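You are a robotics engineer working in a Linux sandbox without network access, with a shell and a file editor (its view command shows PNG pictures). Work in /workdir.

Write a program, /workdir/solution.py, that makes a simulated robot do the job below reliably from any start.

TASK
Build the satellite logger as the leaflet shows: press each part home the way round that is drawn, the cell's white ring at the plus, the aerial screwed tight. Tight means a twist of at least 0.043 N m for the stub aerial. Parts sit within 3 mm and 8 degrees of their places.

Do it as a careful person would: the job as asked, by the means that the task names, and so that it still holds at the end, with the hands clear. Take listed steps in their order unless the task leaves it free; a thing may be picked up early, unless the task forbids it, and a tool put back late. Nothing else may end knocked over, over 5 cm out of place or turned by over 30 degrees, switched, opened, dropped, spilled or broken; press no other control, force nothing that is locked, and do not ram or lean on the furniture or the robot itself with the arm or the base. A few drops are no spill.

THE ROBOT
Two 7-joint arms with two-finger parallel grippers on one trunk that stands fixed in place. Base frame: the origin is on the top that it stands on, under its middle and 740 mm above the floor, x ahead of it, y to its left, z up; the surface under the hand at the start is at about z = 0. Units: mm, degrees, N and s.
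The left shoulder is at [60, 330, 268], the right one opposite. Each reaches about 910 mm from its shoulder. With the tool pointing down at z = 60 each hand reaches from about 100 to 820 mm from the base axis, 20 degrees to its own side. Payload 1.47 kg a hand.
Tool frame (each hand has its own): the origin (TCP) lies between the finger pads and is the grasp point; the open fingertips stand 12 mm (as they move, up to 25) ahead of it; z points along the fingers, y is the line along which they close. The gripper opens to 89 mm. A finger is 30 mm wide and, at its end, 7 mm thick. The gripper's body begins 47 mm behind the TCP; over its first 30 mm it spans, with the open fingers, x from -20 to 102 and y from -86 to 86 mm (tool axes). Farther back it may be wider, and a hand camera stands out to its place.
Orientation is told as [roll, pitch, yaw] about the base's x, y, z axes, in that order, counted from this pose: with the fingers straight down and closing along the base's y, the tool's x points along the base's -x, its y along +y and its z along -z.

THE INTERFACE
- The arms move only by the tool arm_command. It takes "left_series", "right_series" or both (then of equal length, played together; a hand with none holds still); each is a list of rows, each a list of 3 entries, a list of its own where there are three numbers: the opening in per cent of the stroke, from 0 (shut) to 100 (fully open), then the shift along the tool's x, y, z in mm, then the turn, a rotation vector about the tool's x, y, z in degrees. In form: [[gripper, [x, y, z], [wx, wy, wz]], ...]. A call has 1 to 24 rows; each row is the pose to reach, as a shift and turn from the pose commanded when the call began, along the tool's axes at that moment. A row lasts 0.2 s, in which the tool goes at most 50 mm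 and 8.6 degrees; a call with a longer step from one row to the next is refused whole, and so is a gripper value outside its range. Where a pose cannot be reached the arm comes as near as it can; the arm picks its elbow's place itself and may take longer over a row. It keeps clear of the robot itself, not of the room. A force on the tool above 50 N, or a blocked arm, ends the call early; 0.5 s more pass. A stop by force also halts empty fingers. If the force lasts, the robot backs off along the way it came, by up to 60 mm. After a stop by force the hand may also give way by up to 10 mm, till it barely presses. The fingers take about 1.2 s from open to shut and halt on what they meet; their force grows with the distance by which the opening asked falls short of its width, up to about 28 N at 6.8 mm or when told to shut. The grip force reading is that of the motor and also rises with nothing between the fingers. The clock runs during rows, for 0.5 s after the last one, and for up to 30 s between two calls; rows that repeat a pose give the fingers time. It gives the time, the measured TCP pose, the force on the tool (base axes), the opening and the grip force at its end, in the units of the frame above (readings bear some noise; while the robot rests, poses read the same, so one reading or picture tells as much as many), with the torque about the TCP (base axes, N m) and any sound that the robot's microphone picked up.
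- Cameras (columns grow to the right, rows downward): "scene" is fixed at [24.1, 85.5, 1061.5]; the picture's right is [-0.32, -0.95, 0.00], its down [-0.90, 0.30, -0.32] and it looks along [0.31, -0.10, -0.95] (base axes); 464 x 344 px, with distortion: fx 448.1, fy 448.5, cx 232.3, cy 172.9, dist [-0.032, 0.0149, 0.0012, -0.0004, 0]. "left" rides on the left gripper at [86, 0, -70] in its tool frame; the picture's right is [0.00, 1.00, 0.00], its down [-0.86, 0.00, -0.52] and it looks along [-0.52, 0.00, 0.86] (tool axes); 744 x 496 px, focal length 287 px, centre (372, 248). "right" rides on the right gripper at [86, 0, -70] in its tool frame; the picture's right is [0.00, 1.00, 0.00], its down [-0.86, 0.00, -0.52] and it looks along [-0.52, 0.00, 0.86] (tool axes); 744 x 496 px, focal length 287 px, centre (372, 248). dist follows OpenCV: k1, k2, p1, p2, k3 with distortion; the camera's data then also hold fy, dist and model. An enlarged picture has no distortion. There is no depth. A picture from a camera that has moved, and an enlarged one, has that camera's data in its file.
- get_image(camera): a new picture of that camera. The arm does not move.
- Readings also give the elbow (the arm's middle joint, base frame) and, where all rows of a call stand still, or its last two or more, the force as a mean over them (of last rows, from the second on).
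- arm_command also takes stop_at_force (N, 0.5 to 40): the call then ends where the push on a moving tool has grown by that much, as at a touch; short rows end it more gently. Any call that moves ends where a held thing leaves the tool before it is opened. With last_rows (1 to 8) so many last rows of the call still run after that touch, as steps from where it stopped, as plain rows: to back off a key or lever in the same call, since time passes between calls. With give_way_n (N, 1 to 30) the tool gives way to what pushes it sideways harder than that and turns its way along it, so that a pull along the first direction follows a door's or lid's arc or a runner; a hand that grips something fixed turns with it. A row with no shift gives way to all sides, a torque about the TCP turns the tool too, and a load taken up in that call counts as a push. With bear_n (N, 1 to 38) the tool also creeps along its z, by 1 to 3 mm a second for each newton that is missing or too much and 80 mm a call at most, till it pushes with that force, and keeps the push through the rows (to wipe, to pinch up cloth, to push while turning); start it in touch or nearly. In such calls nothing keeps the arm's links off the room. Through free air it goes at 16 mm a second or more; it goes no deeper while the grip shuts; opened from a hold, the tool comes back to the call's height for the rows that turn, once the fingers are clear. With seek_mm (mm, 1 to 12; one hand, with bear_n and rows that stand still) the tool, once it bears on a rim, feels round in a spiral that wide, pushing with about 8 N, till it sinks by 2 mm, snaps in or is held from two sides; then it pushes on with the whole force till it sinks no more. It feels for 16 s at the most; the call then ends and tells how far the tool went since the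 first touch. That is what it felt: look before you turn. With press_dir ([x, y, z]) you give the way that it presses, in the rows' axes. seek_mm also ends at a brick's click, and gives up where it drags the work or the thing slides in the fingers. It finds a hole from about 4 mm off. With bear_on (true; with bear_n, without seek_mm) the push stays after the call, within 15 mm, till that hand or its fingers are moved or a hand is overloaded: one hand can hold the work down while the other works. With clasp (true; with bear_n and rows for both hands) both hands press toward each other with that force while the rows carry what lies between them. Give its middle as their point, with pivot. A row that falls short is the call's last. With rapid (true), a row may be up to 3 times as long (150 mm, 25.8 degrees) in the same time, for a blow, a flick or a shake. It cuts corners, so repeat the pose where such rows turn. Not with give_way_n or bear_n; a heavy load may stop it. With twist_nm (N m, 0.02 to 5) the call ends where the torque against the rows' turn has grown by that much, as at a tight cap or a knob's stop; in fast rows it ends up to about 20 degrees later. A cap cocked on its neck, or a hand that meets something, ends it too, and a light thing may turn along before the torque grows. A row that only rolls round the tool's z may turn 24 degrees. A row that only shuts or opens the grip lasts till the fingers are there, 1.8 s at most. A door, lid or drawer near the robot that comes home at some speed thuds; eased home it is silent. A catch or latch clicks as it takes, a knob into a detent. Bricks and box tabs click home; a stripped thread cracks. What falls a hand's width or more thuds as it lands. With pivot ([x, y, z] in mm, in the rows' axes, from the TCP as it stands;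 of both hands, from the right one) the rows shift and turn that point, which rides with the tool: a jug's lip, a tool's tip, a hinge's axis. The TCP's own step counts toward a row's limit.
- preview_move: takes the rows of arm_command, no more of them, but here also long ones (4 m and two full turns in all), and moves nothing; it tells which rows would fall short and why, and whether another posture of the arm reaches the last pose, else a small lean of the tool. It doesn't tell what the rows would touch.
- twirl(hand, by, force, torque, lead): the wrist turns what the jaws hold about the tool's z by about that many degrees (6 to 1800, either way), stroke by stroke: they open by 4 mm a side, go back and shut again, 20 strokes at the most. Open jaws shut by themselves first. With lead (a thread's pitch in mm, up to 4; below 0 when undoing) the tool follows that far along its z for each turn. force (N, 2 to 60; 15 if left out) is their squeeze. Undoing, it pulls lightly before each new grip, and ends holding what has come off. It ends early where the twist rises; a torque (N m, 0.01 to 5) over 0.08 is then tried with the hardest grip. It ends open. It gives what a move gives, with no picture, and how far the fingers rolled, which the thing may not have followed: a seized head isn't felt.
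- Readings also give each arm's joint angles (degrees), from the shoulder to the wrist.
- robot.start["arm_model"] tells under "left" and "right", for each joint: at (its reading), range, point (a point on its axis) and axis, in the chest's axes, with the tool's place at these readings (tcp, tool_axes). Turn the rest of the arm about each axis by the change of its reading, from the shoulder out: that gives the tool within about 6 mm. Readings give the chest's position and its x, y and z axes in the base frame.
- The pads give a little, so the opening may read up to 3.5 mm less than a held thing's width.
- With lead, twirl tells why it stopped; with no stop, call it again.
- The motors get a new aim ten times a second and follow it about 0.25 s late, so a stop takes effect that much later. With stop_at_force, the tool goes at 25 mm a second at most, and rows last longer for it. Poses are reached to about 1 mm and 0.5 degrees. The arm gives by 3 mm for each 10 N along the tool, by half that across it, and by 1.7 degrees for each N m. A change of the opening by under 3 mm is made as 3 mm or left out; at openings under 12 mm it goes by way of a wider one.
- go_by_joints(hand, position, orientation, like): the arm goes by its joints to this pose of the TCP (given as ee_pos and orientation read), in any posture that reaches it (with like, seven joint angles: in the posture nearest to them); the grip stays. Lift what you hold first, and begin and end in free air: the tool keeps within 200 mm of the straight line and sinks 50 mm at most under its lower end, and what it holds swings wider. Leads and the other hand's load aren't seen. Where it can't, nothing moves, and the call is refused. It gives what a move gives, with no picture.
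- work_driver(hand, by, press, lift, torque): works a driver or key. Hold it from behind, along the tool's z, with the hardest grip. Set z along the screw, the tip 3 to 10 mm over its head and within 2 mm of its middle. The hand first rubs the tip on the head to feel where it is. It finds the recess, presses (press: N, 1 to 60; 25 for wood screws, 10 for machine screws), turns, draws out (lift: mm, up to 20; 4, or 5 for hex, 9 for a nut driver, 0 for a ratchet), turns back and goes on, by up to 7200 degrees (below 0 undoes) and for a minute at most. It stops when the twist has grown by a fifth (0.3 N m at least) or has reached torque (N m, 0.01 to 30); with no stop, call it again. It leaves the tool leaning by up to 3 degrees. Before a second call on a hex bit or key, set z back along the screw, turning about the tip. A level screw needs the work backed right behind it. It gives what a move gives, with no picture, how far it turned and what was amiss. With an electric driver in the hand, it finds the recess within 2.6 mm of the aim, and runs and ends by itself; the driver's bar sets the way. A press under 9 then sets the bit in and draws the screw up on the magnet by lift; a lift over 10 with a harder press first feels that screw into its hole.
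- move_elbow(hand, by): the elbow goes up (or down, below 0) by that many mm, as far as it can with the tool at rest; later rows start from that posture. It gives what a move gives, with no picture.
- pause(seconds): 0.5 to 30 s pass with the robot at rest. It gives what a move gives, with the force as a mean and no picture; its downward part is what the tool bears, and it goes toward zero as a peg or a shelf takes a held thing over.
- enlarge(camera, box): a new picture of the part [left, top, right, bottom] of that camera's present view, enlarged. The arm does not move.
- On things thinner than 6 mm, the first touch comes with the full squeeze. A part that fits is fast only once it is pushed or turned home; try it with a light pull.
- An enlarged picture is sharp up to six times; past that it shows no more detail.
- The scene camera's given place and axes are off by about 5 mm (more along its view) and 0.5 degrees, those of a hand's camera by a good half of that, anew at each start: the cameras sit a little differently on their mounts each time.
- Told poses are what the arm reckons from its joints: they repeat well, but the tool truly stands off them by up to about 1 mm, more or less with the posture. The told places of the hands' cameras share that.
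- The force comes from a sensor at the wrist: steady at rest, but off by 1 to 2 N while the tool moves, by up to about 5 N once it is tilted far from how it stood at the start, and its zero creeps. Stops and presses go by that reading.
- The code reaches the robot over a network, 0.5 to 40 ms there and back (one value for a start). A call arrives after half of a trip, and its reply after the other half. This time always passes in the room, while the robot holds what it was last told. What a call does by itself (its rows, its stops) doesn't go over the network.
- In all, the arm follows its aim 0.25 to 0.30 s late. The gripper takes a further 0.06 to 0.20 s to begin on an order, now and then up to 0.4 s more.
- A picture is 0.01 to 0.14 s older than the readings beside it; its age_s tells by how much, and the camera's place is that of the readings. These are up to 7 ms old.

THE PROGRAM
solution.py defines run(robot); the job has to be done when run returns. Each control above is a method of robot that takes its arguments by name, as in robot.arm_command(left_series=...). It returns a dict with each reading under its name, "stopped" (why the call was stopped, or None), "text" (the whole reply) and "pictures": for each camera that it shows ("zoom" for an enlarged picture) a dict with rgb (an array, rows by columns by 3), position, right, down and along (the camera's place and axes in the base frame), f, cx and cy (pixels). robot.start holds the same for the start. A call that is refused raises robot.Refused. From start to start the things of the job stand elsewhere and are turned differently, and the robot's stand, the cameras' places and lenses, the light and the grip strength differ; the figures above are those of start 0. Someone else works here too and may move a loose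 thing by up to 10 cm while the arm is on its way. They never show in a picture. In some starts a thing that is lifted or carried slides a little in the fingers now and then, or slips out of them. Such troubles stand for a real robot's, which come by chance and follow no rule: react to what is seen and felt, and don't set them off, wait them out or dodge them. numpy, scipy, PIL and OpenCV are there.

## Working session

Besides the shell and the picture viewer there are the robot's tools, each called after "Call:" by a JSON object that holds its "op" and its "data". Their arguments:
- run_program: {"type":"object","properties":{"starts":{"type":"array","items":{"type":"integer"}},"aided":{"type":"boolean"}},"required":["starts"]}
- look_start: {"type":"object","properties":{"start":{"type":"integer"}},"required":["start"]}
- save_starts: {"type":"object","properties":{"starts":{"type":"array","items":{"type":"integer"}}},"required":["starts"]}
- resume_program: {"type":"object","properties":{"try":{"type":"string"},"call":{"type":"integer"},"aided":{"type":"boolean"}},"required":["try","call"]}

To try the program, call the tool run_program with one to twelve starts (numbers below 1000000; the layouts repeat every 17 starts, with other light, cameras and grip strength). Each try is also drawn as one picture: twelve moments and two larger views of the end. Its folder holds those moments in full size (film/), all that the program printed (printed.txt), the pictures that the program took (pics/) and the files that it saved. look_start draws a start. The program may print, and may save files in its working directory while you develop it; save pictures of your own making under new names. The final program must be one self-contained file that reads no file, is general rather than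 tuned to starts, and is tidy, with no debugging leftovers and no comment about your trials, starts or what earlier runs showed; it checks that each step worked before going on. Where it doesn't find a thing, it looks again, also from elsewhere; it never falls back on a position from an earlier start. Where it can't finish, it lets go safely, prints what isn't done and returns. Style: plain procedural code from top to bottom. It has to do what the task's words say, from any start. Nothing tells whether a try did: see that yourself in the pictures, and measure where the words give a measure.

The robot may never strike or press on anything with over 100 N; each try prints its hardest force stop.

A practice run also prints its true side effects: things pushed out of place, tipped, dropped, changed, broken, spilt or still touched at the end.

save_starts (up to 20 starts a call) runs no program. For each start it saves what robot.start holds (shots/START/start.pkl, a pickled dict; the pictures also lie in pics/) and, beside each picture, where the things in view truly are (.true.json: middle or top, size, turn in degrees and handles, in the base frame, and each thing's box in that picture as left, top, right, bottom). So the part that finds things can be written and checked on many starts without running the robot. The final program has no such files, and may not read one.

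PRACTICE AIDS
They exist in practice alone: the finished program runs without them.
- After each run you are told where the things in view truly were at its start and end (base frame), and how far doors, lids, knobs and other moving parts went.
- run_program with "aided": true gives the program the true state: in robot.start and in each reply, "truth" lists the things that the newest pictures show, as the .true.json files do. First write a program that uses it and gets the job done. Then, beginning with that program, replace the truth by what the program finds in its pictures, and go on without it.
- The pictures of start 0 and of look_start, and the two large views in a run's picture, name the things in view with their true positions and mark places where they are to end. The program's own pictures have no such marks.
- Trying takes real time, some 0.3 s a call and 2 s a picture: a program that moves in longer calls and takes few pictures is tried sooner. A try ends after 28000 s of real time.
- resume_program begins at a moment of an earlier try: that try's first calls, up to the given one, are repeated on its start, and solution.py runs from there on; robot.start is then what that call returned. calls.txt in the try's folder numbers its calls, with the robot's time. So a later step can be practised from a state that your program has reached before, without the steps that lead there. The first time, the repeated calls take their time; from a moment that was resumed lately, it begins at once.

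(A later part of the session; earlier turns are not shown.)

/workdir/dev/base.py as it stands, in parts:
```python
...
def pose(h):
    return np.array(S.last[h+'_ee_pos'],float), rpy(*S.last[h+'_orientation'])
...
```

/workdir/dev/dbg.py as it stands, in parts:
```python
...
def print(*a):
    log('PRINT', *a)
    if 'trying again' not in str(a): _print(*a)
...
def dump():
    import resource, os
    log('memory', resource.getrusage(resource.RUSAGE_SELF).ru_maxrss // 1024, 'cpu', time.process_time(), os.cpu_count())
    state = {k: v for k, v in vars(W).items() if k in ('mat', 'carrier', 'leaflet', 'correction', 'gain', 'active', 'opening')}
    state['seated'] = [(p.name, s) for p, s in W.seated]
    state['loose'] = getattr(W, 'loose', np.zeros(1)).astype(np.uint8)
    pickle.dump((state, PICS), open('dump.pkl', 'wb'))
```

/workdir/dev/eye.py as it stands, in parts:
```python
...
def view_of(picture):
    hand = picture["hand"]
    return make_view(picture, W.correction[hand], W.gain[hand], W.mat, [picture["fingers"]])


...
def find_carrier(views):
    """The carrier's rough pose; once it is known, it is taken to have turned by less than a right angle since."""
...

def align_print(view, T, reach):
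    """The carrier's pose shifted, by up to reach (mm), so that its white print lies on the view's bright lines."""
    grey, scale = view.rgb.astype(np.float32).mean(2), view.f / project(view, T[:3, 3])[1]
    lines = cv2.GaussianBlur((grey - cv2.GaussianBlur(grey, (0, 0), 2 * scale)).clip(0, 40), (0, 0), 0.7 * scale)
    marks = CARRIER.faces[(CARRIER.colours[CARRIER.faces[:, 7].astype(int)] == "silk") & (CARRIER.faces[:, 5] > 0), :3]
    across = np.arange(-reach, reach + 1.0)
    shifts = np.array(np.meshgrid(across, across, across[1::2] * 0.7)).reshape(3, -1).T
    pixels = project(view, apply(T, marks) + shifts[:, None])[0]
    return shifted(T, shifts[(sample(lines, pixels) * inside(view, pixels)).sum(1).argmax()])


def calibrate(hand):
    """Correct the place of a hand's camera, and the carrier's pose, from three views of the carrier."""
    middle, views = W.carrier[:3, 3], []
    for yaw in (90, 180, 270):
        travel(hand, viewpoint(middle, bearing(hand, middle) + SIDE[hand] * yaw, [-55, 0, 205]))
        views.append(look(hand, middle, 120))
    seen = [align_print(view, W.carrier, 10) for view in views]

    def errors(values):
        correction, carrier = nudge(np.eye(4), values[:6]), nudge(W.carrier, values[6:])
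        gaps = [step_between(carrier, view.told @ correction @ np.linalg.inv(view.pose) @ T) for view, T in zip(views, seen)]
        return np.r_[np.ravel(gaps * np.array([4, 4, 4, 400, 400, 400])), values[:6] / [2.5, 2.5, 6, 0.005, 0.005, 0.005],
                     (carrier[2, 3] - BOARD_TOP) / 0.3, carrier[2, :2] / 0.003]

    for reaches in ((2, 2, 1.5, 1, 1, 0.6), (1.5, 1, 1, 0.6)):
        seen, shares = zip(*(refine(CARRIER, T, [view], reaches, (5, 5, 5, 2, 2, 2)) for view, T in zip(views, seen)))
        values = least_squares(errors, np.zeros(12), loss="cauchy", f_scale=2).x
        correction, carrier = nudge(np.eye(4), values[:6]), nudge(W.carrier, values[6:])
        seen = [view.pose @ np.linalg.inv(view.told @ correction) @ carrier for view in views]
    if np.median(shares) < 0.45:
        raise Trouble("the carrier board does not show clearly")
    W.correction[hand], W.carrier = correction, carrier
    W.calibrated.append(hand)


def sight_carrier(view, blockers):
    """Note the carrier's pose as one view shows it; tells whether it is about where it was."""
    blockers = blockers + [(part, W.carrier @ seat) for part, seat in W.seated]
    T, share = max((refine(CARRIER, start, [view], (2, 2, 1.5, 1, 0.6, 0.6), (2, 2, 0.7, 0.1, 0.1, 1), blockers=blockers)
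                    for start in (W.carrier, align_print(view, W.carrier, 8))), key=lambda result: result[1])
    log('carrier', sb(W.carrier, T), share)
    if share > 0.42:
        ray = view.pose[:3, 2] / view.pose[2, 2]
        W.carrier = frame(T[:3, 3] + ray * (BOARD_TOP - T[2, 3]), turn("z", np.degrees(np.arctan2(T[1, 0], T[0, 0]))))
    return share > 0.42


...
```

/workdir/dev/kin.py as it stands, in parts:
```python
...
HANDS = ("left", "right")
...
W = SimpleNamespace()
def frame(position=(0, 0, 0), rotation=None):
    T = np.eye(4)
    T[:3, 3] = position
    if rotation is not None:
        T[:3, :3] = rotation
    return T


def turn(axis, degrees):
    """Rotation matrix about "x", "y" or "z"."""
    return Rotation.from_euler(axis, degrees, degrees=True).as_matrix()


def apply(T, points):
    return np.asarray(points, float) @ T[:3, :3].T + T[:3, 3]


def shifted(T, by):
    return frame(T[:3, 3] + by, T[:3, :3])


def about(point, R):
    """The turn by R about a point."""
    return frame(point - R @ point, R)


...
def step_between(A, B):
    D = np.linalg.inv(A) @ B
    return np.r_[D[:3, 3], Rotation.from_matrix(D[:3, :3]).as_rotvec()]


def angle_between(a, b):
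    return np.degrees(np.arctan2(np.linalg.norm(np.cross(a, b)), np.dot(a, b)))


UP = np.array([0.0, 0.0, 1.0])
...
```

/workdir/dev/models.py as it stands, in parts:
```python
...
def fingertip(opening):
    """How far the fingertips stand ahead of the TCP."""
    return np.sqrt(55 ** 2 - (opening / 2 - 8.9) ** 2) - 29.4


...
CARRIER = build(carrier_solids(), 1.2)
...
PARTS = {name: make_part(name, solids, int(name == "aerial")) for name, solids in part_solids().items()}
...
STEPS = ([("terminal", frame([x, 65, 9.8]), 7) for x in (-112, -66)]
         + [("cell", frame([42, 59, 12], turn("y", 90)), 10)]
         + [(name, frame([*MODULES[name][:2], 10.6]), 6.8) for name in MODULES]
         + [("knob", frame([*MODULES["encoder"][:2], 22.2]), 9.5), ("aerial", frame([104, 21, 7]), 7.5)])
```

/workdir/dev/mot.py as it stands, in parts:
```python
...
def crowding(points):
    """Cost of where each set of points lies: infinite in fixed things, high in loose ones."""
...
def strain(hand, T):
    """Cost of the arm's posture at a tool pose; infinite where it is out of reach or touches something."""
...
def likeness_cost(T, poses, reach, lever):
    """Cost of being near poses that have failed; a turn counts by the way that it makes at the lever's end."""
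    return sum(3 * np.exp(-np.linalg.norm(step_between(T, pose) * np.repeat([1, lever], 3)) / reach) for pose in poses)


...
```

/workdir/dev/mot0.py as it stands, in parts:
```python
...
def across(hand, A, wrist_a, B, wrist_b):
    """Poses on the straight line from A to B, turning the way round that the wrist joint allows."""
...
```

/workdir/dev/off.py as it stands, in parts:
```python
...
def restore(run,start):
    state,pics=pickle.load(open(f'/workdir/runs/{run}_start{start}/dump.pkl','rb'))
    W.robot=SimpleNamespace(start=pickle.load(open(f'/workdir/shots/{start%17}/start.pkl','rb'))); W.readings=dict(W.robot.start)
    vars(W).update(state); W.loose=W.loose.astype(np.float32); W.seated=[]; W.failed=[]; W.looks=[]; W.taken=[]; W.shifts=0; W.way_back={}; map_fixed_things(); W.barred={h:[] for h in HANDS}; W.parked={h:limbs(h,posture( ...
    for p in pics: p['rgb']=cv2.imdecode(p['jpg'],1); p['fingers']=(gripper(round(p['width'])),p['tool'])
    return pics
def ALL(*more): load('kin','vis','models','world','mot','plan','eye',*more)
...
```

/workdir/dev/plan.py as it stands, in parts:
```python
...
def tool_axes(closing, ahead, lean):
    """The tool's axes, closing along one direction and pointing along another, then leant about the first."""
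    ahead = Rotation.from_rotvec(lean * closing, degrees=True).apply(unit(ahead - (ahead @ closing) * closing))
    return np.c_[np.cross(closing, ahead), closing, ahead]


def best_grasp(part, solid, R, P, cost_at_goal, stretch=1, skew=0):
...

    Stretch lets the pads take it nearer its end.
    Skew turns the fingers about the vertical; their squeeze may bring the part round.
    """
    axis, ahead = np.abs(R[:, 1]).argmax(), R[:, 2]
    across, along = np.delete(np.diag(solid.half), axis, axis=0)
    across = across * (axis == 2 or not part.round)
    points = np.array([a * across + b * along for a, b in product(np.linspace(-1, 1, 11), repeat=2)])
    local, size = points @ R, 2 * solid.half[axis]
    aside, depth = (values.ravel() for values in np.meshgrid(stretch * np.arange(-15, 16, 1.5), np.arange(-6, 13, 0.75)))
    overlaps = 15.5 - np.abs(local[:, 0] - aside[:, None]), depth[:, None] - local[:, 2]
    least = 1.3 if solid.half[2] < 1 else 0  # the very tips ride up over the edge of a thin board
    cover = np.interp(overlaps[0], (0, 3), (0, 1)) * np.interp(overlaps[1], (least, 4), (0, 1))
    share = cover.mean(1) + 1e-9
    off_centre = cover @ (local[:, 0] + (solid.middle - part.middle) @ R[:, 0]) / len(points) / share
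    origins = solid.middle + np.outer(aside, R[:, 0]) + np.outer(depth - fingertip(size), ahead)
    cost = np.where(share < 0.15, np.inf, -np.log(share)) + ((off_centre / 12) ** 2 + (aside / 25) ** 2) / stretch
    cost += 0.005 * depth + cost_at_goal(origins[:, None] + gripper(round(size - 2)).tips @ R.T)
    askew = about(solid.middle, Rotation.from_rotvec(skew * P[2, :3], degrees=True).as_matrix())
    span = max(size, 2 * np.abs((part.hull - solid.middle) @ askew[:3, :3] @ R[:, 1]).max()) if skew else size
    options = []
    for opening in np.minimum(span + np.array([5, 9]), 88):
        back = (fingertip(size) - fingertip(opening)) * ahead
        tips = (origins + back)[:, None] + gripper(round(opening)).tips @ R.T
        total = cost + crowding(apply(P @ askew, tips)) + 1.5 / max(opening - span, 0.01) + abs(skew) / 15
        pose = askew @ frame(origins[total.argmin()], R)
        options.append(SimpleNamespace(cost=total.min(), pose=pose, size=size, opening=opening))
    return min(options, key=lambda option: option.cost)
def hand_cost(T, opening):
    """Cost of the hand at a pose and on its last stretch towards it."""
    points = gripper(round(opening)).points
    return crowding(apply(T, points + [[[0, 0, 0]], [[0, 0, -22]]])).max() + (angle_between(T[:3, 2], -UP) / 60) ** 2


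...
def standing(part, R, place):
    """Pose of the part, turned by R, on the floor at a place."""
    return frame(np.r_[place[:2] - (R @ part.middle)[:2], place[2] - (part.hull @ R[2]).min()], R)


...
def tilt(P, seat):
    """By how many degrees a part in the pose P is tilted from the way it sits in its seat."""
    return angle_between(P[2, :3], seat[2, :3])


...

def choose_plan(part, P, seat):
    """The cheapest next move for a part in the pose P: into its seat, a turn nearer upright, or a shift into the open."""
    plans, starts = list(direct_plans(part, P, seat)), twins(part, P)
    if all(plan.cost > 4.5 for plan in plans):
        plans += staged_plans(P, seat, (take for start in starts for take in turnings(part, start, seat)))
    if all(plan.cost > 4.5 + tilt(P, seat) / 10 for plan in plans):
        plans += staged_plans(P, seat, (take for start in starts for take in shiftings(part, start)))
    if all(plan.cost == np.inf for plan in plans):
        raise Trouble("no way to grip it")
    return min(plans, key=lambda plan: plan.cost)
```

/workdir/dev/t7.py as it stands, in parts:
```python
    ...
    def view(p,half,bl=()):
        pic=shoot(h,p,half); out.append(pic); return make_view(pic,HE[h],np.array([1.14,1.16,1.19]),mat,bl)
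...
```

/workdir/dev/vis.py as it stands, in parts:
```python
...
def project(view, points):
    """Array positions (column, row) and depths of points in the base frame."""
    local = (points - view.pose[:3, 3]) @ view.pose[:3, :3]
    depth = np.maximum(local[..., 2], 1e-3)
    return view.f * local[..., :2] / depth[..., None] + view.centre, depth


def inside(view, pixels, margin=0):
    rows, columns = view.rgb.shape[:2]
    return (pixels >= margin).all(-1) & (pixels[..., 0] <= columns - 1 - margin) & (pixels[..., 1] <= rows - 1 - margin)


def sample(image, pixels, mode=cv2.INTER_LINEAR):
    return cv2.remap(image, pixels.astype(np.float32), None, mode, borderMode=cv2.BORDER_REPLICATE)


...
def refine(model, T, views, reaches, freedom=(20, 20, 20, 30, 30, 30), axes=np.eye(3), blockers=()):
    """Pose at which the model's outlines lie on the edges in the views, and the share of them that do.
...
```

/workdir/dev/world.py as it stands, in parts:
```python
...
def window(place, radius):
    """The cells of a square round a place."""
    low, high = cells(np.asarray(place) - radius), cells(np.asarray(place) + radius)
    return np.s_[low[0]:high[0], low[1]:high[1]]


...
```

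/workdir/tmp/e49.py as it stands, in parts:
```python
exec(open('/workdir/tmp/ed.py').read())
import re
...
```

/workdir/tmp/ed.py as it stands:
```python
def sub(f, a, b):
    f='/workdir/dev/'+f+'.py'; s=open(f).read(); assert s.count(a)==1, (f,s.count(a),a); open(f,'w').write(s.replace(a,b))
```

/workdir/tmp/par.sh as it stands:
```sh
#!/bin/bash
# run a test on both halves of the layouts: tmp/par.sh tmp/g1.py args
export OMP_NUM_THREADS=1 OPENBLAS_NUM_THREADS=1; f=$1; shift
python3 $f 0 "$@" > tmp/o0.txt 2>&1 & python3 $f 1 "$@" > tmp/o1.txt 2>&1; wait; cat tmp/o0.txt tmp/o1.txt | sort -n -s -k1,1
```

```bash
cd /workdir && python3 - <<'E'
exec(open('/workdir/tmp/ed.py').read())
sub('eye','''def align_print(view, T, reach):
    """The carrier's pose shifted, by up to reach (mm), so that its white print lies on the view's bright lines."""
    grey, scale = view.rgb.astype(np.float32).mean(2), view.f / project(view, T[:3, 3])[1]
''','''def alignments(view):
    """The carrier's pose as it is known, and the few shifts of it that lay its white print best on the view's bright lines."""
    grey, scale = view.rgb.astype(np.float32).mean(2), view.f / project(view, W.carrier[:3, 3])[1]
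''')
sub('eye','''    across = np.arange(-reach, reach + 1.0)
    shifts = np.array(np.meshgrid(across, across, across[1::2] * 0.7)).reshape(3, -1).T
    pixels = project(view, apply(T, marks) + shifts[:, None])[0]
    return shifted(T, shifts[(sample(lines, pixels) * inside(view, pixels)).sum(1).argmax()])
''','''    shifts = np.array(list(product(range(-11, 12), range(-11, 12), np.arange(-6, 7, 1.5))))
    pixels = project(view, apply(W.carrier, marks) + shifts[:, None])[0]
    scores = (sample(lines, pixels) * inside(view, pixels)).sum(1)
    yield W.carrier
    for _ in range(6):
        best = shifts[scores.argmax()]
        scores[np.linalg.norm(np.cross(shifts - best, view.pose[:3, 2]), axis=1) < 2.5] = -np.inf
        yield shifted(W.carrier, best)


def fit_carrier(view, freedom, blockers=()):
    """The carrier's pose as one view shows it, and the share of its outlines that lie on edges."""
    blockers = [*blockers, *((part, W.carrier @ seat) for part, seat in W.seated)]
    return max((refine(CARRIER, start, [view], (2, 2, 1.5, 1, 0.6, 0.6), freedom, blockers=blockers)
                for start in alignments(view)), key=lambda result: result[1])
''')
sub('eye','''    seen = [align_print(view, W.carrier, 10) for view in views]
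''','''    seen = [fit_carrier(view, (5, 5, 5, 2, 2, 2))[0] for view in views]
''')
sub('eye','''    blockers = blockers + [(part, W.carrier @ seat) for part, seat in W.seated]
    T, share = max((refine(CARRIER, start, [view], (2, 2, 1.5, 1, 0.6, 0.6), (2, 2, 0.7, 0.1, 0.1, 1), blockers=blockers)
                    for start in (W.carrier, align_print(view, W.carrier, 8))), key=lambda result: result[1])
''','''    T, share = fit_carrier(view, (2, 2, 0.7, 0.1, 0.1, 1), blockers)
''')
E
cat > tmp/s7.py <<'E'
# calibration replay on all dumps
exec(open('dev/off.py').read()); ALL('find')
import glob
def log(*a): pass
def sb(A, B): return np.round(step_between(A, B) * [1, 1, 1, 57.3, 57.3, 57.3], 1)
half=int(sys.argv[1])
runs=[r for r in sorted(glob.glob('runs/04[0-9]_start*/dump.pkl')) if r[5:8]>='042']
def travel(*a): pass
for k,r in enumerate(runs):
    if k%2!=half: continue
    run,s=r[5:8],int(r.split('start')[1].split('/')[0])
    pics=restore(run,s); old=dict(W.correction); true=W.carrier; out=[]
    wide=[p for p in pics if p['point'] is None][:8]; z=[p for p in pics if p['point'] is not None][:9 if s==1014 else 6]
    W.correction={h:np.eye(4) for h in HANDS}; W.carrier=None; W.calibrated=[]
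    rough=W.carrier=find_carrier([view_of(p) for p in wide]); t=time.time()
    for g in range(0,len(z),3):
        it=iter(z[g:g+3]); hand=z[g]['hand']
        if g==3 and s==1014: W.carrier=rough; W.correction[hand]=np.eye(4)
        def look(h,p,r): return view_of(next(it))
        try: calibrate(hand)
        except Trouble as e: out.append('FAIL')
        sh=[refine(CARRIER,W.carrier,[view_of(p)],(1,0.6),(.7,.7,.7,.1,.1,.1))[1] for p in z[g:g+3]]
        out.append('%s %s d%.1f'%(hand[0],np.round(sh,2),np.abs(sb(old[hand],W.correction[hand])).max()))
    print(s,sb(true,rough)[[0,1,5]],*out,'%.0fs'%(time.time()-t),flush=True)
E
time tmp/par.sh tmp/s7.py | cut -c1-150
```

```text
89 [-1.   3.2 -0.1] l [0.64 0.67 0.66] d0.0 r [0.49 0.58 0.52] d0.0 17s
90 [-0.6 -1.   0.2] l [0.67 0.67 0.73] d0.0 r [0.63 0.61 0.57] d0.0 17s
91 [ 3.4  2.  -0.1] l [0.61 0.61 0.67] d0.0 r [0.69 0.67 0.65] d0.0 18s
92 [ 3.1 -1.5 -0.1] l [0.52 0.55 0.56] d0.0 r [0.57 0.58 0.54] d0.0 17s
93 [-3.  -3.1  0.3] l [0.51 0.59 0.59] d0.0 r [0.66 0.65 0.63] d0.0 18s
94 [-1.9  2.6 -0.3] l [0.57 0.58 0.61] d0.0 r [0.59 0.6  0.55] d0.0 17s
95 [1.5 1.7 0.2] l [0.65 0.63 0.68] d0.0 r [0.63 0.61 0.57] d0.0 16s
96 [-0.8 -2.6  0.1] l [0.63 0.64 0.69] d0.0 r [0.64 0.6  0.59] d0.0 17s
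97 [ 2.4 -2.1  0.1] l [0.64 0.62 0.7 ] d0.0 r [0.53 0.52 0.5 ] d0.0 17s
98 [1.4 6.6 1.8] l [0.66 0.66 0.67] d0.0 r [0.72 0.7  0.67] d0.0 16s
99 [ 1.2  2.3 -0.6] l [0.57 0.57 0.6 ] d0.0 r [0.66 0.68 0.64] d0.0 17s
100 [-2.  -0.6 -0.5] l [0.44 0.49 0.52] d0.0 r [0.69 0.64 0.62] d0.0 16s
101 [ 1.2 -1.1  0.5] l [0.66 0.58 0.65] d0.0 r [0.69 0.7  0.6 ] d0.0 17s
110 [ 2.6 -0.1 -0.2] l [0.63 0.64 0.69] d0.0 r [0.6  0.59 0.55] d0.0 17s
1004 [-4.6 -1.9  0.6] l [0.63 0.65 0.69] d0.0 r [0.73 0.69 0.68] d0.0 17s
1006 [ 2.2 -4.6 -0.1] l [0.6  0.53 0.52] d0.0 r [0.67 0.62 0.65] d0.0 17s
1014 [ 2.1 -2.7 -0.1] l [0.65 0.68 0.68] d1.7 l [0.66 0.67 0.68] d1.6 r [0.62 0.63 0.54] d0.0 25s
1016 [-2.8 -3.5 -0.1] l [0.52 0.59 0.58] d0.0 r [0.63 0.61 0.6 ] d0.0 17s
1017 [ 3.5  1.8 -0.2] l [0.65 0.64 0.67] d0.0 r [0.66 0.67 0.63] d0.0 17s
1018 [-2.   2.9  0.3] l [0.64 0.62 0.69] d0.0 r [0.71 0.69 0.65] d0.0 18s
1019 [-1.8 -3.7 -0.6] l [0.68 0.61 0.67] d0.0 r [0.53 0.51 0.45] d0.0 16s
real	4m16.449s
user	7m49.424s
sys	0m3.978s
```

```bash
cd /workdir && python3 - <<'E'
exec(open('/workdir/tmp/ed.py').read())
sub('eye','    if np.median(shares) < 0.45:','    if min(shares) < max(0.35, 0.7 * max(shares)):')
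E
cat > tmp/s8.py <<'E'
exec(open('dev/off.py').read()); ALL('find')
def log(*a): pass
pics=restore('047',1016); ims=[]
for p in pics:
    if 345<=p['call']<=377: ims.append(cv2.resize(p['rgb'],(480,320),interpolation=cv2.INTER_AREA)); print(p['call'],p['hand'],p['tool'][:3,3],p['tool'][:3,1],p['tool'][:3,2],[(t['centre'],t['yaw']) for t in p['truth'] if 'controller' in t['name']])
ims=ims[1:]; ims+=[0*ims[0]]*(-len(ims)%3)
cv2.imwrite('tmp/a.png',np.vstack([np.hstack(ims[i:i+3]) for i in range(0,len(ims),3)])[...,::-1])
E
python3 tmp/s8.py; cat dev/kin.py
```

```text
345 left [325.9  27.2 269.2] [ 0.87 -0.5   0.  ] [ 0.  0. -1.] [([70.0, 239.0, 6.0], 94.0)]
348 left [274.  201.8 270.3] [ 0.87 -0.5   0.  ] [ 0.  0. -1.] [([70.0, 239.0, 6.0], 94.0)]
351 left [ 97.6 159.4 270. ] [ 0.87 -0.5   0.  ] [ 0.  0. -1.] [([70.0, 239.0, 6.0], 94.0)]
356 left [ 80.  216.   45.6] [-0.91 -0.41  0.01] [-0.29  0.64 -0.71] [([70.0, 239.0, 6.0], 94.0)]
371 left [326.2  26.2 270.5] [ 0.87 -0.5   0.  ] [ 0. -0. -1.] [([45.0, 258.0, 6.0], 79.0)]
374 left [273.8 200.2 269.8] [ 0.86 -0.5   0.  ] [ 0.  0. -1.] [([45.0, 258.0, 6.0], 79.0)]
377 left [ 97.8 158.2 269.8] [ 0.87 -0.5   0.  ] [ 0.  0. -1.] [([45.0, 258.0, 6.0], 79.0)]
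from contextlib import suppress
from functools import cache, partial
from itertools import product
from types import SimpleNamespace

import cv2
import numpy as np
from scipy.fft import irfft2, next_fast_len, rfft2
from scipy.ndimage import gaussian_filter
from scipy.optimize import least_squares
from scipy.spatial import ConvexHull
from scipy.spatial.distance import cdist
from scipy.spatial.transform import Rotation


# ---------------------------------------------------------------- poses and the arms

HANDS = ("left", "right")
SIDE = {"left": 1, "right": -1}
W = SimpleNamespace()


def frame(position=(0, 0, 0), rotation=None):
    T = np.eye(4)
    T[:3, 3] = position
    if rotation is not None:
        T[:3, :3] = rotation
    return T


def turn(axis, degrees):
    """Rotation matrix about "x", "y" or "z"."""
    return Rotation.from_euler(axis, degrees, degrees=True).as_matrix()


def apply(T, points):
    return np.asarray(points, float) @ T[:3, :3].T + T[:3, 3]


def shifted(T, by):
    return frame(T[:3, 3] + by, T[:3, :3])


def about(point, R):
    """The turn by R about a point."""
    return frame(point - R @ point, R)


def nudge(T, step):
    """T moved in its own axes by three shifts (mm) and a rotation vector (rad)."""
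    return T @ frame(step[:3], Rotation.from_rotvec(step[3:]).as_matrix())


def step_between(A, B):
    D = np.linalg.inv(A) @ B
    return np.r_[D[:3, 3], Rotation.from_matrix(D[:3, :3]).as_rotvec()]


def angle_between(a, b):
    return np.degrees(np.arctan2(np.linalg.norm(np.cross(a, b)), np.dot(a, b)))


UP = np.array([0.0, 0.0, 1.0])
DOWN = np.diag([-1.0, 1.0, -1.0])


def pointing_down(position, yaw):
    return frame(position, turn("z", yaw) @ DOWN)


def call(name, **arguments):
    """Use one of the robot's controls; keep its readings and note a snap that it heard."""
    reply = getattr(W.robot, name)(**arguments)
    W.readings.update(reply)
    W.snapped |= "snap" in reply["text"]
    return reply


def tool(hand):
    angles = W.readings[hand + "_orientation"]
    return frame(W.readings[hand + "_ee_pos"], turn("xyz", angles) @ DOWN)


def joints(hand):
    return np.array(W.readings[hand + "_joint angles"], float)


def forward(hand, q):
    """Tool pose, Jacobian and the joints' places at these joint angles."""
    model = W.robot.start["arm_model"][hand]
    T = frame(W.robot.start["chest position"])
    points, axes = [], []
    for point, axis, change in zip(model["point"], model["axis"], np.radians(q - model["at"])):
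        points.append(apply(T, point))
        axes.append(T[:3, :3] @ axis)
        T = T @ about(point, cv2.Rodrigues(np.array(axis) / np.linalg.norm(axis) * change)[0])
    u, _, vt = np.linalg.svd(np.array(model["tool_axes"]).T)
    T = T @ frame(model["tcp"], u @ vt)
    return T, np.hstack([np.cross(axes, T[:3, 3] - points), axes]).T, np.array(points)


def inverse(hand, T, q):
    """Joint angles for a tool pose with the elbow up, found from q; None if out of reach."""
    q = np.array(q, float)
    scale = np.array([1, 1, 1, 300, 300, 300])
    for _ in range(40):
        now, J, _ = forward(hand, q)
        spin = cv2.Rodrigues(T[:3, :3] @ now[:3, :3].T)[0].ravel()
        error = np.r_[np.r_[T[:3, 3] - now[:3, 3], spin] * scale, -np.radians(q[2]) * 300]
        if np.linalg.norm(error) < 0.5:
            return q
        J = np.vstack([J * scale[:, None], np.eye(7)[2] * 300])
        step = np.degrees(np.linalg.solve(J.T @ J + 100 * np.eye(7), J.T @ error))
        q += step * min(1, 25 / np.abs(step).max())
    return None


def bearing(hand, position):
    return np.degrees(np.arctan2(position[1] - 330 * SIDE[hand], position[0] - 60))


def posture(hand, T):
    """The natural joint angles for a tool pose; None if out of reach."""
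    azimuth = bearing(hand, T[:3, 3])
    level = Rotation.align_vectors([[0, 0, -1]], [T[:3, 2]])[0].as_matrix() @ T[:3, 0]
    wrist = SIDE[hand] * (np.degrees(np.arctan2(level[1], level[0])) - azimuth)
    q = inverse(hand, T, [-SIDE[hand] * azimuth, 0, 0, 120, 0, 60, wrist])
    if q is not None:
        q[6] = (q[6] + 180) % 360 - 180
    return q
```

View /workdir/tmp/a.png

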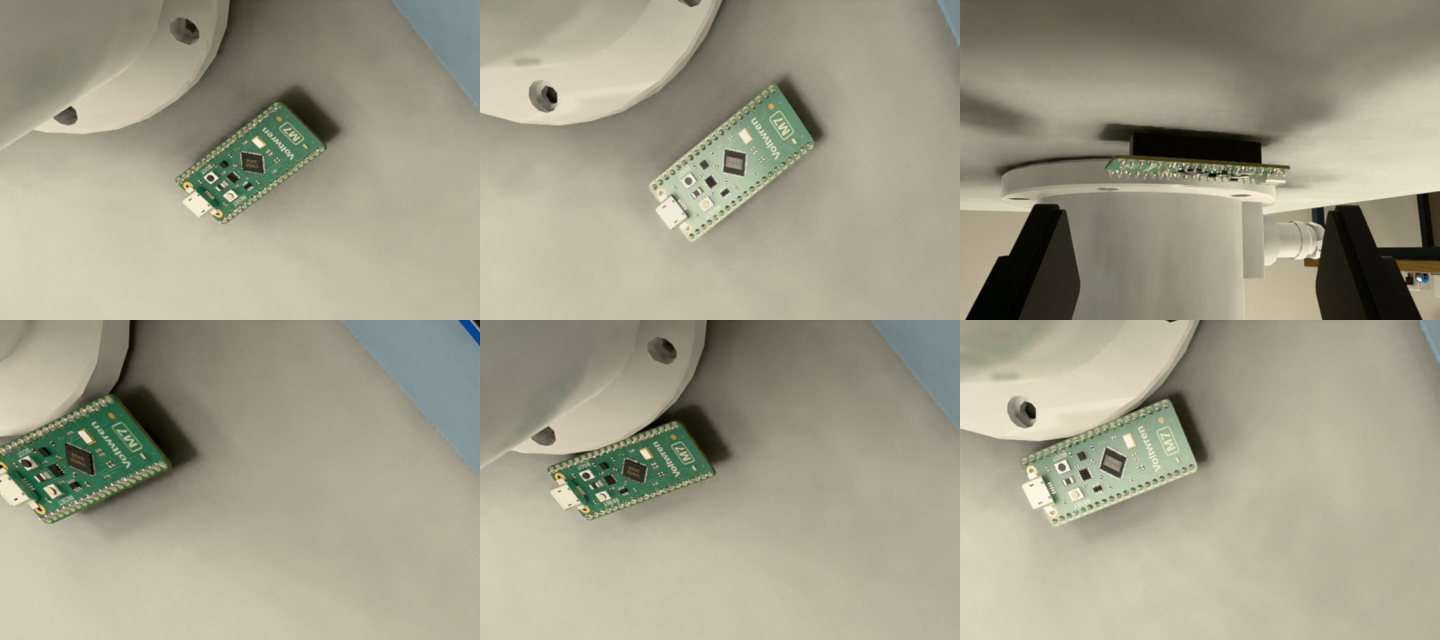

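```bash
cd /workdir && cat tmp/p9.py; cat tmp/h1.py; cat dev/res.py dev/drop.py; (tmp/par.sh tmp/p9.py > tmp/p9_before.txt 2>&1); cat tmp/p9_before.txt | cut -c1-260
```

```text
exec(open('dev/set.py').read())
for k in range(int(sys.argv[1]),17,2):
    out=[]
    for part,P,seat in scenes(k):
        try: pl=choose_plan(part,P,seat)
        except Trouble: out.append(part.name[:4]+' NONE'); continue
        G=pl.grasp; tip=apply(G,[0,0,fingertip(pl.size)]); corners=np.vstack(corners_of(part.grip)); ov=((tip-corners)@G[:3,2]).max()
        out.append('%s%s%.0f%s'%(part.name[:3],{'seat':':','turn':'T','shift':'S'}[pl.kind],pl.cost,'(ov%.1f)'%ov if ov<3.2 else ''))
        try:
            W.looks=[]; point=apply(P,part.middle); tr=travel; travel=lambda *a:None; pf=picture_from; vo=view_of; picture_from=lambda *a:0; view_of=lambda p:0; look_closely(point,50)
        except Trouble: out[-1]+=' NOLOOK'
        finally: travel=tr; picture_from=pf; view_of=vo
    print(k,' '.join(out),flush=True)
exec(open('dev/set.py').read())
def put(hand,T):
    q=posture(hand,T); W.readings[hand+'_ee_pos']=T[:3,3]; W.readings[hand+'_orientation']=Rotation.from_matrix(T[:3,:3]@DOWN).as_euler('xyz',degrees=True); W.readings[hand+'_joint angles']=q
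def route(hand,A,T):
    put(hand,A)
    for i,r in enumerate(routes(hand,T)):
        ps=[inverse(hand,r[0],joints(hand))]+[posture(hand,p) for p in r[1:]]
        if all(q is not None for q in ps) and all(sweep_is_clear(hand,a,b) for a,b in zip(ps,ps[1:])): return i
    return 999
GO=[]; NS=[0]
def travel(hand,T): GO.append((hand,T))
def open_to(*a): pass
def look(*a): pass
def looks(part,P):
    GO.clear(); c=apply(P,part.middle); W.looks=[]
    try: look_closely(np.r_[c[:2],W.floor[cells(c)]+10],50)
    except Trouble: return None
    return GO[0][0],[g[1] for g in GO]
def chain(part,P,seat):
    line=''; note=False; W.shifts=0
    for stage in range(6):
        try: plan=choose_plan(part,P,seat)
        except Trouble: return line+' NONE',True
        pts=apply(plan.start@plan.grasp,gripper(round(plan.opening)).points); sunk=(W.loose[cells(pts)]-pts[:,2]).max()
        skew=np.degrees(np.arccos(np.abs(plan.grasp[:3,1]).max().clip(0,1)))
        line+=' %s%s%.1f/%.0f%s%s'%(plan.hand[0],dict(seat='D',turn='T',shift='I')[plan.kind],plan.cost,angle_between((plan.start@plan.grasp)[:3,2],-UP),'s%.0f'%skew if skew>5 else 'z' if abs(plan.grasp[2,1])>.9 else '','!%.0f'%sunk if sunk>2 else '')
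        note|=sunk>2 or stage>1 or (plan.kind=='shift' and plan.cost-tilt(P,seat)/10>7) or (plan.kind=='seat' and plan.cost>3.5); NS[0]+=plan.kind=='shift'
        W.active=plan.hand
        seq=[looks(part,P),plan.start@plan.grasp@frame([0,0,-22]),shifted(plan.goal@plan.grasp,16*UP)]
        if seq[0] is None: line+=' NOLOOK'; note=True
        else:
            h,ps=seq[0]; seq[0]=ps[-1] if h==plan.hand else parking_pose(plan.hand)
            for hand,A,B,n in [(h,parking_pose(h),ps[0],'a'),(h,ps[0],ps[1],'b'),(h,ps[1],ps[2],'c'),(plan.hand,seq[0],seq[1],'d'),(plan.hand,shifted(plan.start@plan.grasp,25*UP),seq[2],'e')]:
                W.opening[hand]=89 if n<'d' else plan.opening if n=='d' else 0
                r=route(hand,A,B)
                if r>4: line+=' [%s%s]'%(n,r); note=True
        if plan.kind=='seat': break
        W.shifts=(W.shifts+1)*(plan.kind=='shift'); P=plan.goal
    return line,note
if __name__=='__main__':
  for k in range(int(sys.argv[1]),17,2):
    out=[]
    for part,P,seat in scenes(k):
        c=apply(P,part.middle); line,note=chain(part,P,seat)
        if note: out.append('%s(%.0f,%.0f,t%.0f)%s'%(part.name[:4],c[0],c[1],tilt(P,seat),line))
    print(k,'shifts',NS.pop(),NS.append(0) or '',' | '.join(out),flush=True)

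def restore_state(robot):
    W.robot, W.readings, W.snapped, W.way_back = robot, dict(robot.start), False, {}
    vars(W).update(STATE); W.loose = np.zeros(CELLS, np.float32); W.failed, W.looks, W.taken = [], [], []
    W.seated = [(PARTS[n], s) for n, s, _ in STEPS[:DONE]]
    W.calibrated, W.contrast, W.surveys = list(HANDS), None, 0
    W.opening = {h: width(h) for h in HANDS}
    W.active = min(HANDS, key=lambda h: -np.linalg.norm(tool(h)[:3, 3] - parking_pose(h)[:3, 3]))
    map_fixed_things()
    W.barred = {h: [] for h in HANDS}; W.parked = {h: limbs(h, posture(h, parking_pose(h))) for h in HANDS}

def get_ready(robot):
    restore_state(robot)
    survey()

# dev only: lets chosen parts fall several times, to practise the recovery
RNG = np.random.default_rng(int(time.time()))
DROPS = dict(controller=2, knob=3, aerial=1)
STEPS = [s for s in STEPS if s[0] in ('controller', 'encoder', 'knob', 'aerial')]
class Dropped(Exception): pass
def enter(part, plan, held, seat, entry, _enter=enter):
    if not DROPS.get(part.name): return _enter(part, plan, held, seat, entry)
    DROPS[part.name] -= 1; hand = plan.hand
    for _ in range(200):
        t = RNG.uniform(0.0, 0.8)
        place = (1 - t) * tool(hand)[:3, 3] + t * (W.carrier @ seat)[:3, 3] + RNG.normal(size=3) * 40; place[2] = 130
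        T = frame(place, turn('z', RNG.uniform(0, 360)) @ turn('y', RNG.uniform(-50, 50)) @ turn('x', RNG.uniform(-25, 25)) @ DOWN)
        if strain(hand, T) + hand_cost(T, 40) < 3: break
    travel(hand, T)
    log('TEST DROP', part.name, place, 'over carrier', W.floor[cells(place)] > 10)
    open_to(hand, width(hand) + 14); open_to(hand, 0)
    raise Trouble('test drop')
def mount(part, seat, entry, _mount=mount):
    try: _mount(part, seat, entry)
    except Lost as e:
        print('FAILED', part.name, e); W.seated.append((part, seat))
0 terT9 terT11 cel:1 recS6 conS5 rad:1 sen:0 dis:1 mem:1 chaS10 encS18 kno:2 aer:1
1 terT9 terT10 cel:1 rec:3 con:1 rad:0 sen:0 disS5 memT7 cha:1 encT12 kno:1 aer:1
2 terT9 terS14 cel:1 recS7 conS8 rad:2 sen:0 disS5 mem:0 chaS7 encS16 knoS7 aer:1
3 terT9 terS15 celS5 rec:1 con:3(ov2.8) radS6 sen:0 dis:1 mem:4 cha:0 encT11 kno:1 aer:1
4 terS14 terS15 cel:1 rec:1 conS8 rad:1 sen:0 dis:1 mem:0 chaS5 enc:2 knoS5 aer:1
5 terS14 terS16 cel:1 recS6 con:1 rad:1 sen:0 dis:1 memS6 cha:1 encS17 kno:1 aer:1
6 terS14 terS16 cel:1 rec:4 conS5 rad:0 sen:0 disS5 memS6 chaS6 encT8 knoS5 aer:1
7 terT8 terS16 cel:1 recT6 conS7 rad:1 sen:1 dis:1 mem:0 chaS7 encS19 knoS6 aer:1
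8 terS14 terS17 cel:1 recS5 conS6 rad:1 sen:1 disS6 memS7 chaS10 encT15 kno:2 aer:1
9 terS14 terS16 cel:1 recS6 con:2 radS6 sen:0 dis:1 memS4 chaS5 encT12 knoS6 aer:1
10 terT9 terS14 cel:1 rec:1 conS7 rad:1 sen:0 dis:2 memS6 chaT7 encS29 knoS5 aer:1
11 terT8 terS63 cel:1 rec:1 con:2 rad:0 sen:0 dis:1 mem:2 chaS7 encS18 kno:2 aer:1
12 terS14 terS17 celS4 recS5 conS8 rad:1 sen:0 disS5 mem:1 chaS6 encT12 knoS6 aer:1
13 terT8 terT11 cel:1 rec:1 conS8 radS6 sen:0 dis:4 memS5 chaS10 encT16 kno:1 aer:2
14 terS15 terS15 cel:1 rec:1 conS7 radS6 sen:1 dis:1 mem:1 chaS5 encS18 kno:2 aer:1
15 terT12 terS16 cel:1 rec:2 con:1 radS5 sen:0 disS5 mem:2 chaS7 encT12 kno:1 aer:1
16 terT8 terT7 celS5 rec:2 conS6 rad:0 sen:0 disS5 memS6 chaS6 encT11 knoS5 aer:1
```

```bash
cd /workdir && cat > tmp/s9.py <<'E'
import glob,re,collections
C=collections.Counter(); F=collections.defaultdict(list)
for f in sorted(glob.glob('runs/0[34][0-9]_start*/log.txt')):
    if f[5:8] not in ('038','039','040','042','043','044','046','047'): continue
    cur=None
    for l in open(f):
        m=re.match(r'\[(\d+) \d+\] plan (\w+) (\w+) (\w+) (\S+) lean (\S+)',l)
        if m: cur=m; C[m[4]]+=1
        elif 'inspect' in l or 'DONE' in l: cur=None
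        elif cur and 'PRINT' in l and 'test' not in l:
            F[cur[4],l.split(':',1)[1].split(';')[0].strip()].append('%s:%s:%s c%.0f l%.0f'%(f[5:].split('/')[0].replace('_start','/'),cur[1],cur[2][:4],float(cur[5]),float(cur[6]))); cur=None
print(C)
for k,v in sorted(F.items()): print(k,len(v),', '.join(v[-9:]))
E
python3 tmp/s9.py
```

```text
Counter({'seat': 469, 'shift': 193, 'turn': 180})
('seat', 'it does not sit home') 4 039/70:747:enco c2 l43, 040/83:959:aeri c1 l0, 043/91:763:rece c1 l2, 047/1018:394:rece c2 l0
('seat', 'it is not in the hand as it should be') 2 039/68:807:knob c2 l1, 043/93:764:memo c1 l0
('seat', 'it no longer lies where it was') 8 038/59:411:rece c1 l1, 039/69:318:rece c3 l1, 039/69:664:char c1 l0, 040/84:383:cont c1 l0, 043/96:376:cont c2 l1, 044/100:135:term c1 l1, 044/97:586:radi c1 l0, 047/1018:103:term c1 l0
('seat', 'it would not go into its seat') 2 039/71:478:cont c2 l1, 039/73:428:cont c1 l1
('seat', 'the arm did not get through') 5 042/89:1103:aeri c1 l0, 043/92:373:rece c1 l1, 044/98:556:disp c4 l0, 047/1014:153:term c1 l0, 047/1019:357:rece c2 l0
('seat', 'the arm found no clear way') 1 039/69:169:term c1 l0
('seat', 'the fingers did not close on it') 12 042/90:821:aeri c1 l0, 043/94:608:memo c2 l0, 044/100:833:char c2 l2, 044/100:858:char c4 l0, 044/100:882:char c6 l1, 044/100:907:char c8 l1, 044/98:857:char c3 l40, 044/98:882:char c5 l40, 044/98:905:char c6 l40
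('seat', 'the fingers met something') 2 039/69:842:aeri c1 l0, 040/83:358:rece c2 l3
('seat', 'the hand did not get to its place') 1 040/81:338:rece c1 l2
('seat', 'the hand met something') 2 043/96:878:aeri c1 l0, 047/1019:1174:enco c2 l43
('shift', 'it did not come up') 2 038/61:362:cont c8 l30, 042/89:1632:aeri c14 l1
('shift', 'it no longer lies where it was') 4 039/72:47:term c14 l0, 040/80:582:cont c8 l15, 043/92:956:sens c20 l27, 047/1019:645:cont c6 l30
('shift', 'the arm did not get through') 3 043/92:599:rece c23 l1, 043/92:1204:char c4 l0, 047/1017:774:enco c18 l30
('shift', 'the arm found no clear way') 2 038/59:838:char c22 l45, 038/62:187:term c29 l60
('shift', 'the fingers did not close on it') 2 044/97:479:cont c8 l45, 047/1016:351:cont c10 l45
('shift', 'the fingers met something') 4 038/61:338:cont c6 l30, 043/93:1533:char c17 l20, 043/93:1642:char c19 l25, 043/93:2174:char c18 l27
('shift', 'the hand did not get to its place') 8 038/61:618:memo c6 l30, 039/69:498:disp c5 l15, 039/72:435:cont c8 l45, 039/73:745:memo c6 l15, 042/89:69:cont c8 l45, 042/89:498:knob c5 l15, 043/92:974:sens c22 l26, 043/93:1452:char c17 l1
('turn', 'all attempts failed. Not done: receiver, controller, radio, sensor, display, memory, charger, encoder, knob, aerial') 1 040/81:1080:rece c19 l59
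('turn', 'it did not come up') 2 043/92:516:rece c20 l69, 043/92:541:rece c20 l70
('turn', 'it is not in the hand as it should be') 9 040/81:376:rece c20 l60, 040/81:478:rece c19 l60, 040/81:534:rece c20 l60, 040/81:634:rece c19 l60, 040/81:694:rece c20 l60, 040/81:756:rece c20 l60, 040/81:821:rece c20 l61, 040/81:882:rece c20 l60, 040/81:978:rece c19 l60
('turn', 'it no longer lies where it was') 18 043/93:980:char c12 l48, 043/93:1270:char c16 l63, 043/93:1291:char c16 l47, 043/93:1808:char c11 l30, 043/93:1865:char c13 l9, 043/93:1924:char c13 l54, 043/93:1944:char c15 l20, 043/93:2156:char c16 l5, 044/101:150:term c8 l40
('turn', 'the arm did not get through') 1 042/89:979:aeri c8 l55
('turn', 'the arm found no clear way') 1 039/71:84:term c8 l56
('turn', 'the fingers did not close on it') 2 043/93:1716:char c19 l53, 043/93:2088:char c16 l54
('turn', 'the fingers met something') 1 047/1019:165:term c7 l25
('turn', 'the hand did not get to its place') 2 040/80:329:term c8 l45, 043/93:2196:char c18 l46
```

```bash
cd /workdir && python3 - <<'E'
exec(open('/workdir/tmp/ed.py').read())
sub('plan','''    local, size = points @ R, 2 * solid.half[axis]
    aside, depth = (values.ravel() for values in np.meshgrid(stretch * np.arange(-15, 16, 1.5), np.arange(-6, 13, 0.75)))
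    overlaps = 15.5 - np.abs(local[:, 0] - aside[:, None]), depth[:, None] - local[:, 2]
    least = 1.3 if solid.half[2] < 1 else 0  # the very tips ride up over the edge of a thin board
    cover = np.interp(overlaps[0], (0, 3), (0, 1)) * np.interp(overlaps[1], (least, 4), (0, 1))
    share = cover.mean(1) + 1e-9
    off_centre = cover @ (local[:, 0] + (solid.middle - part.middle) @ R[:, 0]) / len(points) / share
''','''    askew, size = about(solid.middle, Rotation.from_rotvec(skew * P[2, :3], degrees=True).as_matrix()), 2 * solid.half[axis]
    aside, depth = (values.ravel() for values in np.meshgrid(stretch * np.arange(-15, 16, 1.5), np.arange(-6, 13, 0.75)))
    least = 1.3 if solid.half[2] < 1 else 0  # the very tips ride up over the edge of a thin board

    def cover(local):
        return (np.interp(15.5 - np.abs(local[:, 0] - aside[:, None]), (0, 3), (0, 1))
                * np.interp(depth[:, None] - local[:, 2], (least, 4), (0, 1)))

    covered = cover(points @ R)
    off_centre = covered @ ((points + solid.middle - part.middle) @ R[:, 0]) / (covered.sum(1) + 1e-9)
    ends = [(points + side * size * R[:, 1]) @ askew[:3, :3] @ R for side in (-0.5, 0.5) if skew]
    share = np.min([values.mean(1) for values in (covered, *map(cover, ends))], axis=0) + 1e-9
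''')
sub('plan','''    askew = about(solid.middle, Rotation.from_rotvec(skew * P[2, :3], degrees=True).as_matrix())
    span =''','''    span =''')
sub('plan','''def choose_plan(part, P, seat):
    """The cheapest next move for a part in the pose P: into its seat, a turn nearer upright, or a shift into the open."""
''','''def draggings(part, P, seat):
    """Ways to draw the part into the open under the shut fingertips."""
    corners, middle = apply(P, part.hull), apply(P, part.middle)

    def way_cost(way):
        hemmed = np.maximum(W.fixed, W.loose)[window(middle + way, part.size / 2 + 25)] > corners[:, 2].min() + 3
        return crowding(corners + 3 * UP + np.outer((0.3, 0.6, 1), way)[:, None]).mean() + 10 * hemmed.mean() - way[0] / 50

    way = min((50 * turn("z", yaw)[:, 0] for yaw in range(0, 360, 15)), key=way_cost)
    for hand, yaw, lean in product(HANDS, range(0, 360, 15), range(-60, 61, 15)):
        R = tool_axes(turn("z", yaw)[:, 1], -UP, lean)
        T = frame([*middle[:2], corners[:, 2].max()] - R @ [-15.5 * np.sign(R[2, 0].round(2)), 0, fingertip(0)], R)
        cost = 12 + tilt(P, seat) / 10 + 5 * W.shifts + way_cost(way) + likeness_cost(T, W.failed, 8, 20)
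        for pose in (T, shifted(T, way)):
            cost += (hand_cost(pose, 0) + strain(hand, pose)) / 2 if cost < np.inf else 0
        yield SimpleNamespace(cost=cost, hand=hand, start=P, grasp=np.linalg.inv(P) @ T, goal=shifted(P, way), kind="drag")


def choose_plan(part, P, seat):
    """The cheapest next move for a part in the pose P: into its seat, a turn nearer upright, or a way into the open."""
''')
sub('plan','''    if all(plan.cost == np.inf for plan in plans):
''','''    if all(plan.cost > 12 + tilt(P, seat) / 10 for plan in plans):
        plans += draggings(part, P, seat)
    if all(plan.cost == np.inf for plan in plans):
''')
E
cat > tmp/s10.py <<'E'
exec(open('dev/off.py').read()); ALL('find')
def log(*a): pass
pics=restore('047',1016); part=PARTS['controller']; seat=W.carrier@STEPS[4][1]
def say(pl): 
    T=pl.start@pl.grasp
    return '%s %s c%.1f lean %.0f skew %.0f axis %d z %s size %s way %s'%(pl.hand,pl.kind,pl.cost,angle_between(T[:3,2],-UP),np.degrees(np.arccos(np.abs(pl.grasp[:3,1]).max().clip(0,1))),np.abs(pl.grasp[:3,1]).argmax(),T[:3,2],getattr(pl,'size',0),(pl.goal-pl.start)[:3,3].round())
for x,y,yaw in ((68.4,239.7,94),(69.7,238.3,94),(44.3,260,79),(20,268,60),(60,250,90),(110,270,130),(140,330,0),(90,-40,0),(75,0,0),(30,150,20),(0,200,90)):
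    P=standing(part,turn('z',yaw),np.array([x,y,0])); t=time.time()
    try: pl=choose_plan(part,P,seat); print(x,y,yaw,say(pl),'%.0fs'%(time.time()-t))
    except Trouble: print(x,y,yaw,'NONE')
    print('     ',say(min(draggings(part,P,seat),key=lambda p:p.cost)))
E
python3 tmp/s10.py
```

```text
68.4 239.7 94 right drag c14.0 lean 60 skew 19 axis 0 z [-0.84  0.22 -0.5 ] size 0 way [ 25. -43.   0.] 4s
      right drag c14.0 lean 60 skew 19 axis 0 z [-0.84  0.22 -0.5 ] size 0 way [ 25. -43.   0.]
69.7 238.3 94 right shift c12.5 lean 45 skew 20 axis 0 z [-0.68  0.19 -0.71] size 21.0 way [249. -51.   8.] 4s
      right drag c13.9 lean 60 skew 19 axis 0 z [-0.84  0.22 -0.5 ] size 0 way [ 25. -43.   0.]
44.3 260 79 NONE
      left drag cinf lean 60 skew 11 axis 0 z [ 0.87 -0.   -0.5 ] size 0 way [ 25. -43.   0.]
20 268 60 NONE
      left drag cinf lean 60 skew 30 axis 0 z [ 0.87  0.   -0.5 ] size 0 way [ 13. -48.   0.]
60 250 90 left drag c15.7 lean 45 skew 15 axis 1 z [-0.18  0.68 -0.71] size 0 way [ 35. -35.   0.] 3s
      left drag c15.7 lean 45 skew 15 axis 1 z [-0.18  0.68 -0.71] size 0 way [ 35. -35.   0.]
110 270 130 right shift c13.1 lean 60 skew 0 axis 1 z [-0.56  0.66 -0.5 ] size 52.0 way [210.  -1.   8.] 3s
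      right drag c15.2 lean 60 skew 5 axis 1 z [-0.61  0.61 -0.5 ] size 0 way [-13. -48.   0.]
140 330 0 left drag c16.9 lean 45 skew 0 axis 1 z [-0.71  0.   -0.71] size 0 way [ 0. 50.  0.] 3s
      left drag c16.9 lean 45 skew 0 axis 1 z [-0.71  0.   -0.71] size 0 way [ 0. 50.  0.]
90 -40 0 left shift c6.7 lean 45 skew 0 axis 1 z [-0.71  0.   -0.71] size 52.0 way [244. 201.   8.] 1s
      right drag c12.9 lean 30 skew 15 axis 1 z [-0.48  0.13 -0.87] size 0 way [ -0. -50.   0.]
75 0 0 NONE
      left drag cinf lean 60 skew 0 axis 1 z [ 0.87  0.   -0.5 ] size 0 way [ 25. -43.   0.]
30 150 20 left shift c8.9 lean 45 skew 20 axis 1 z [-0.71  0.   -0.71] size 52.0 way [291.  40.   8.] 2s
      left drag c12.3 lean 30 skew 35 axis 1 z [-0.48  0.13 -0.87] size 0 way [43. 25.  0.]
0 200 90 left shift c10.0 lean 45 skew 20 axis 0 z [-0.66  0.24 -0.71] size 21.0 way [319. -10.   8.] 2s
      left drag c12.1 lean 45 skew 30 axis 0 z [-0.61  0.35 -0.71] size 0 way [50.  0.  0.]
```

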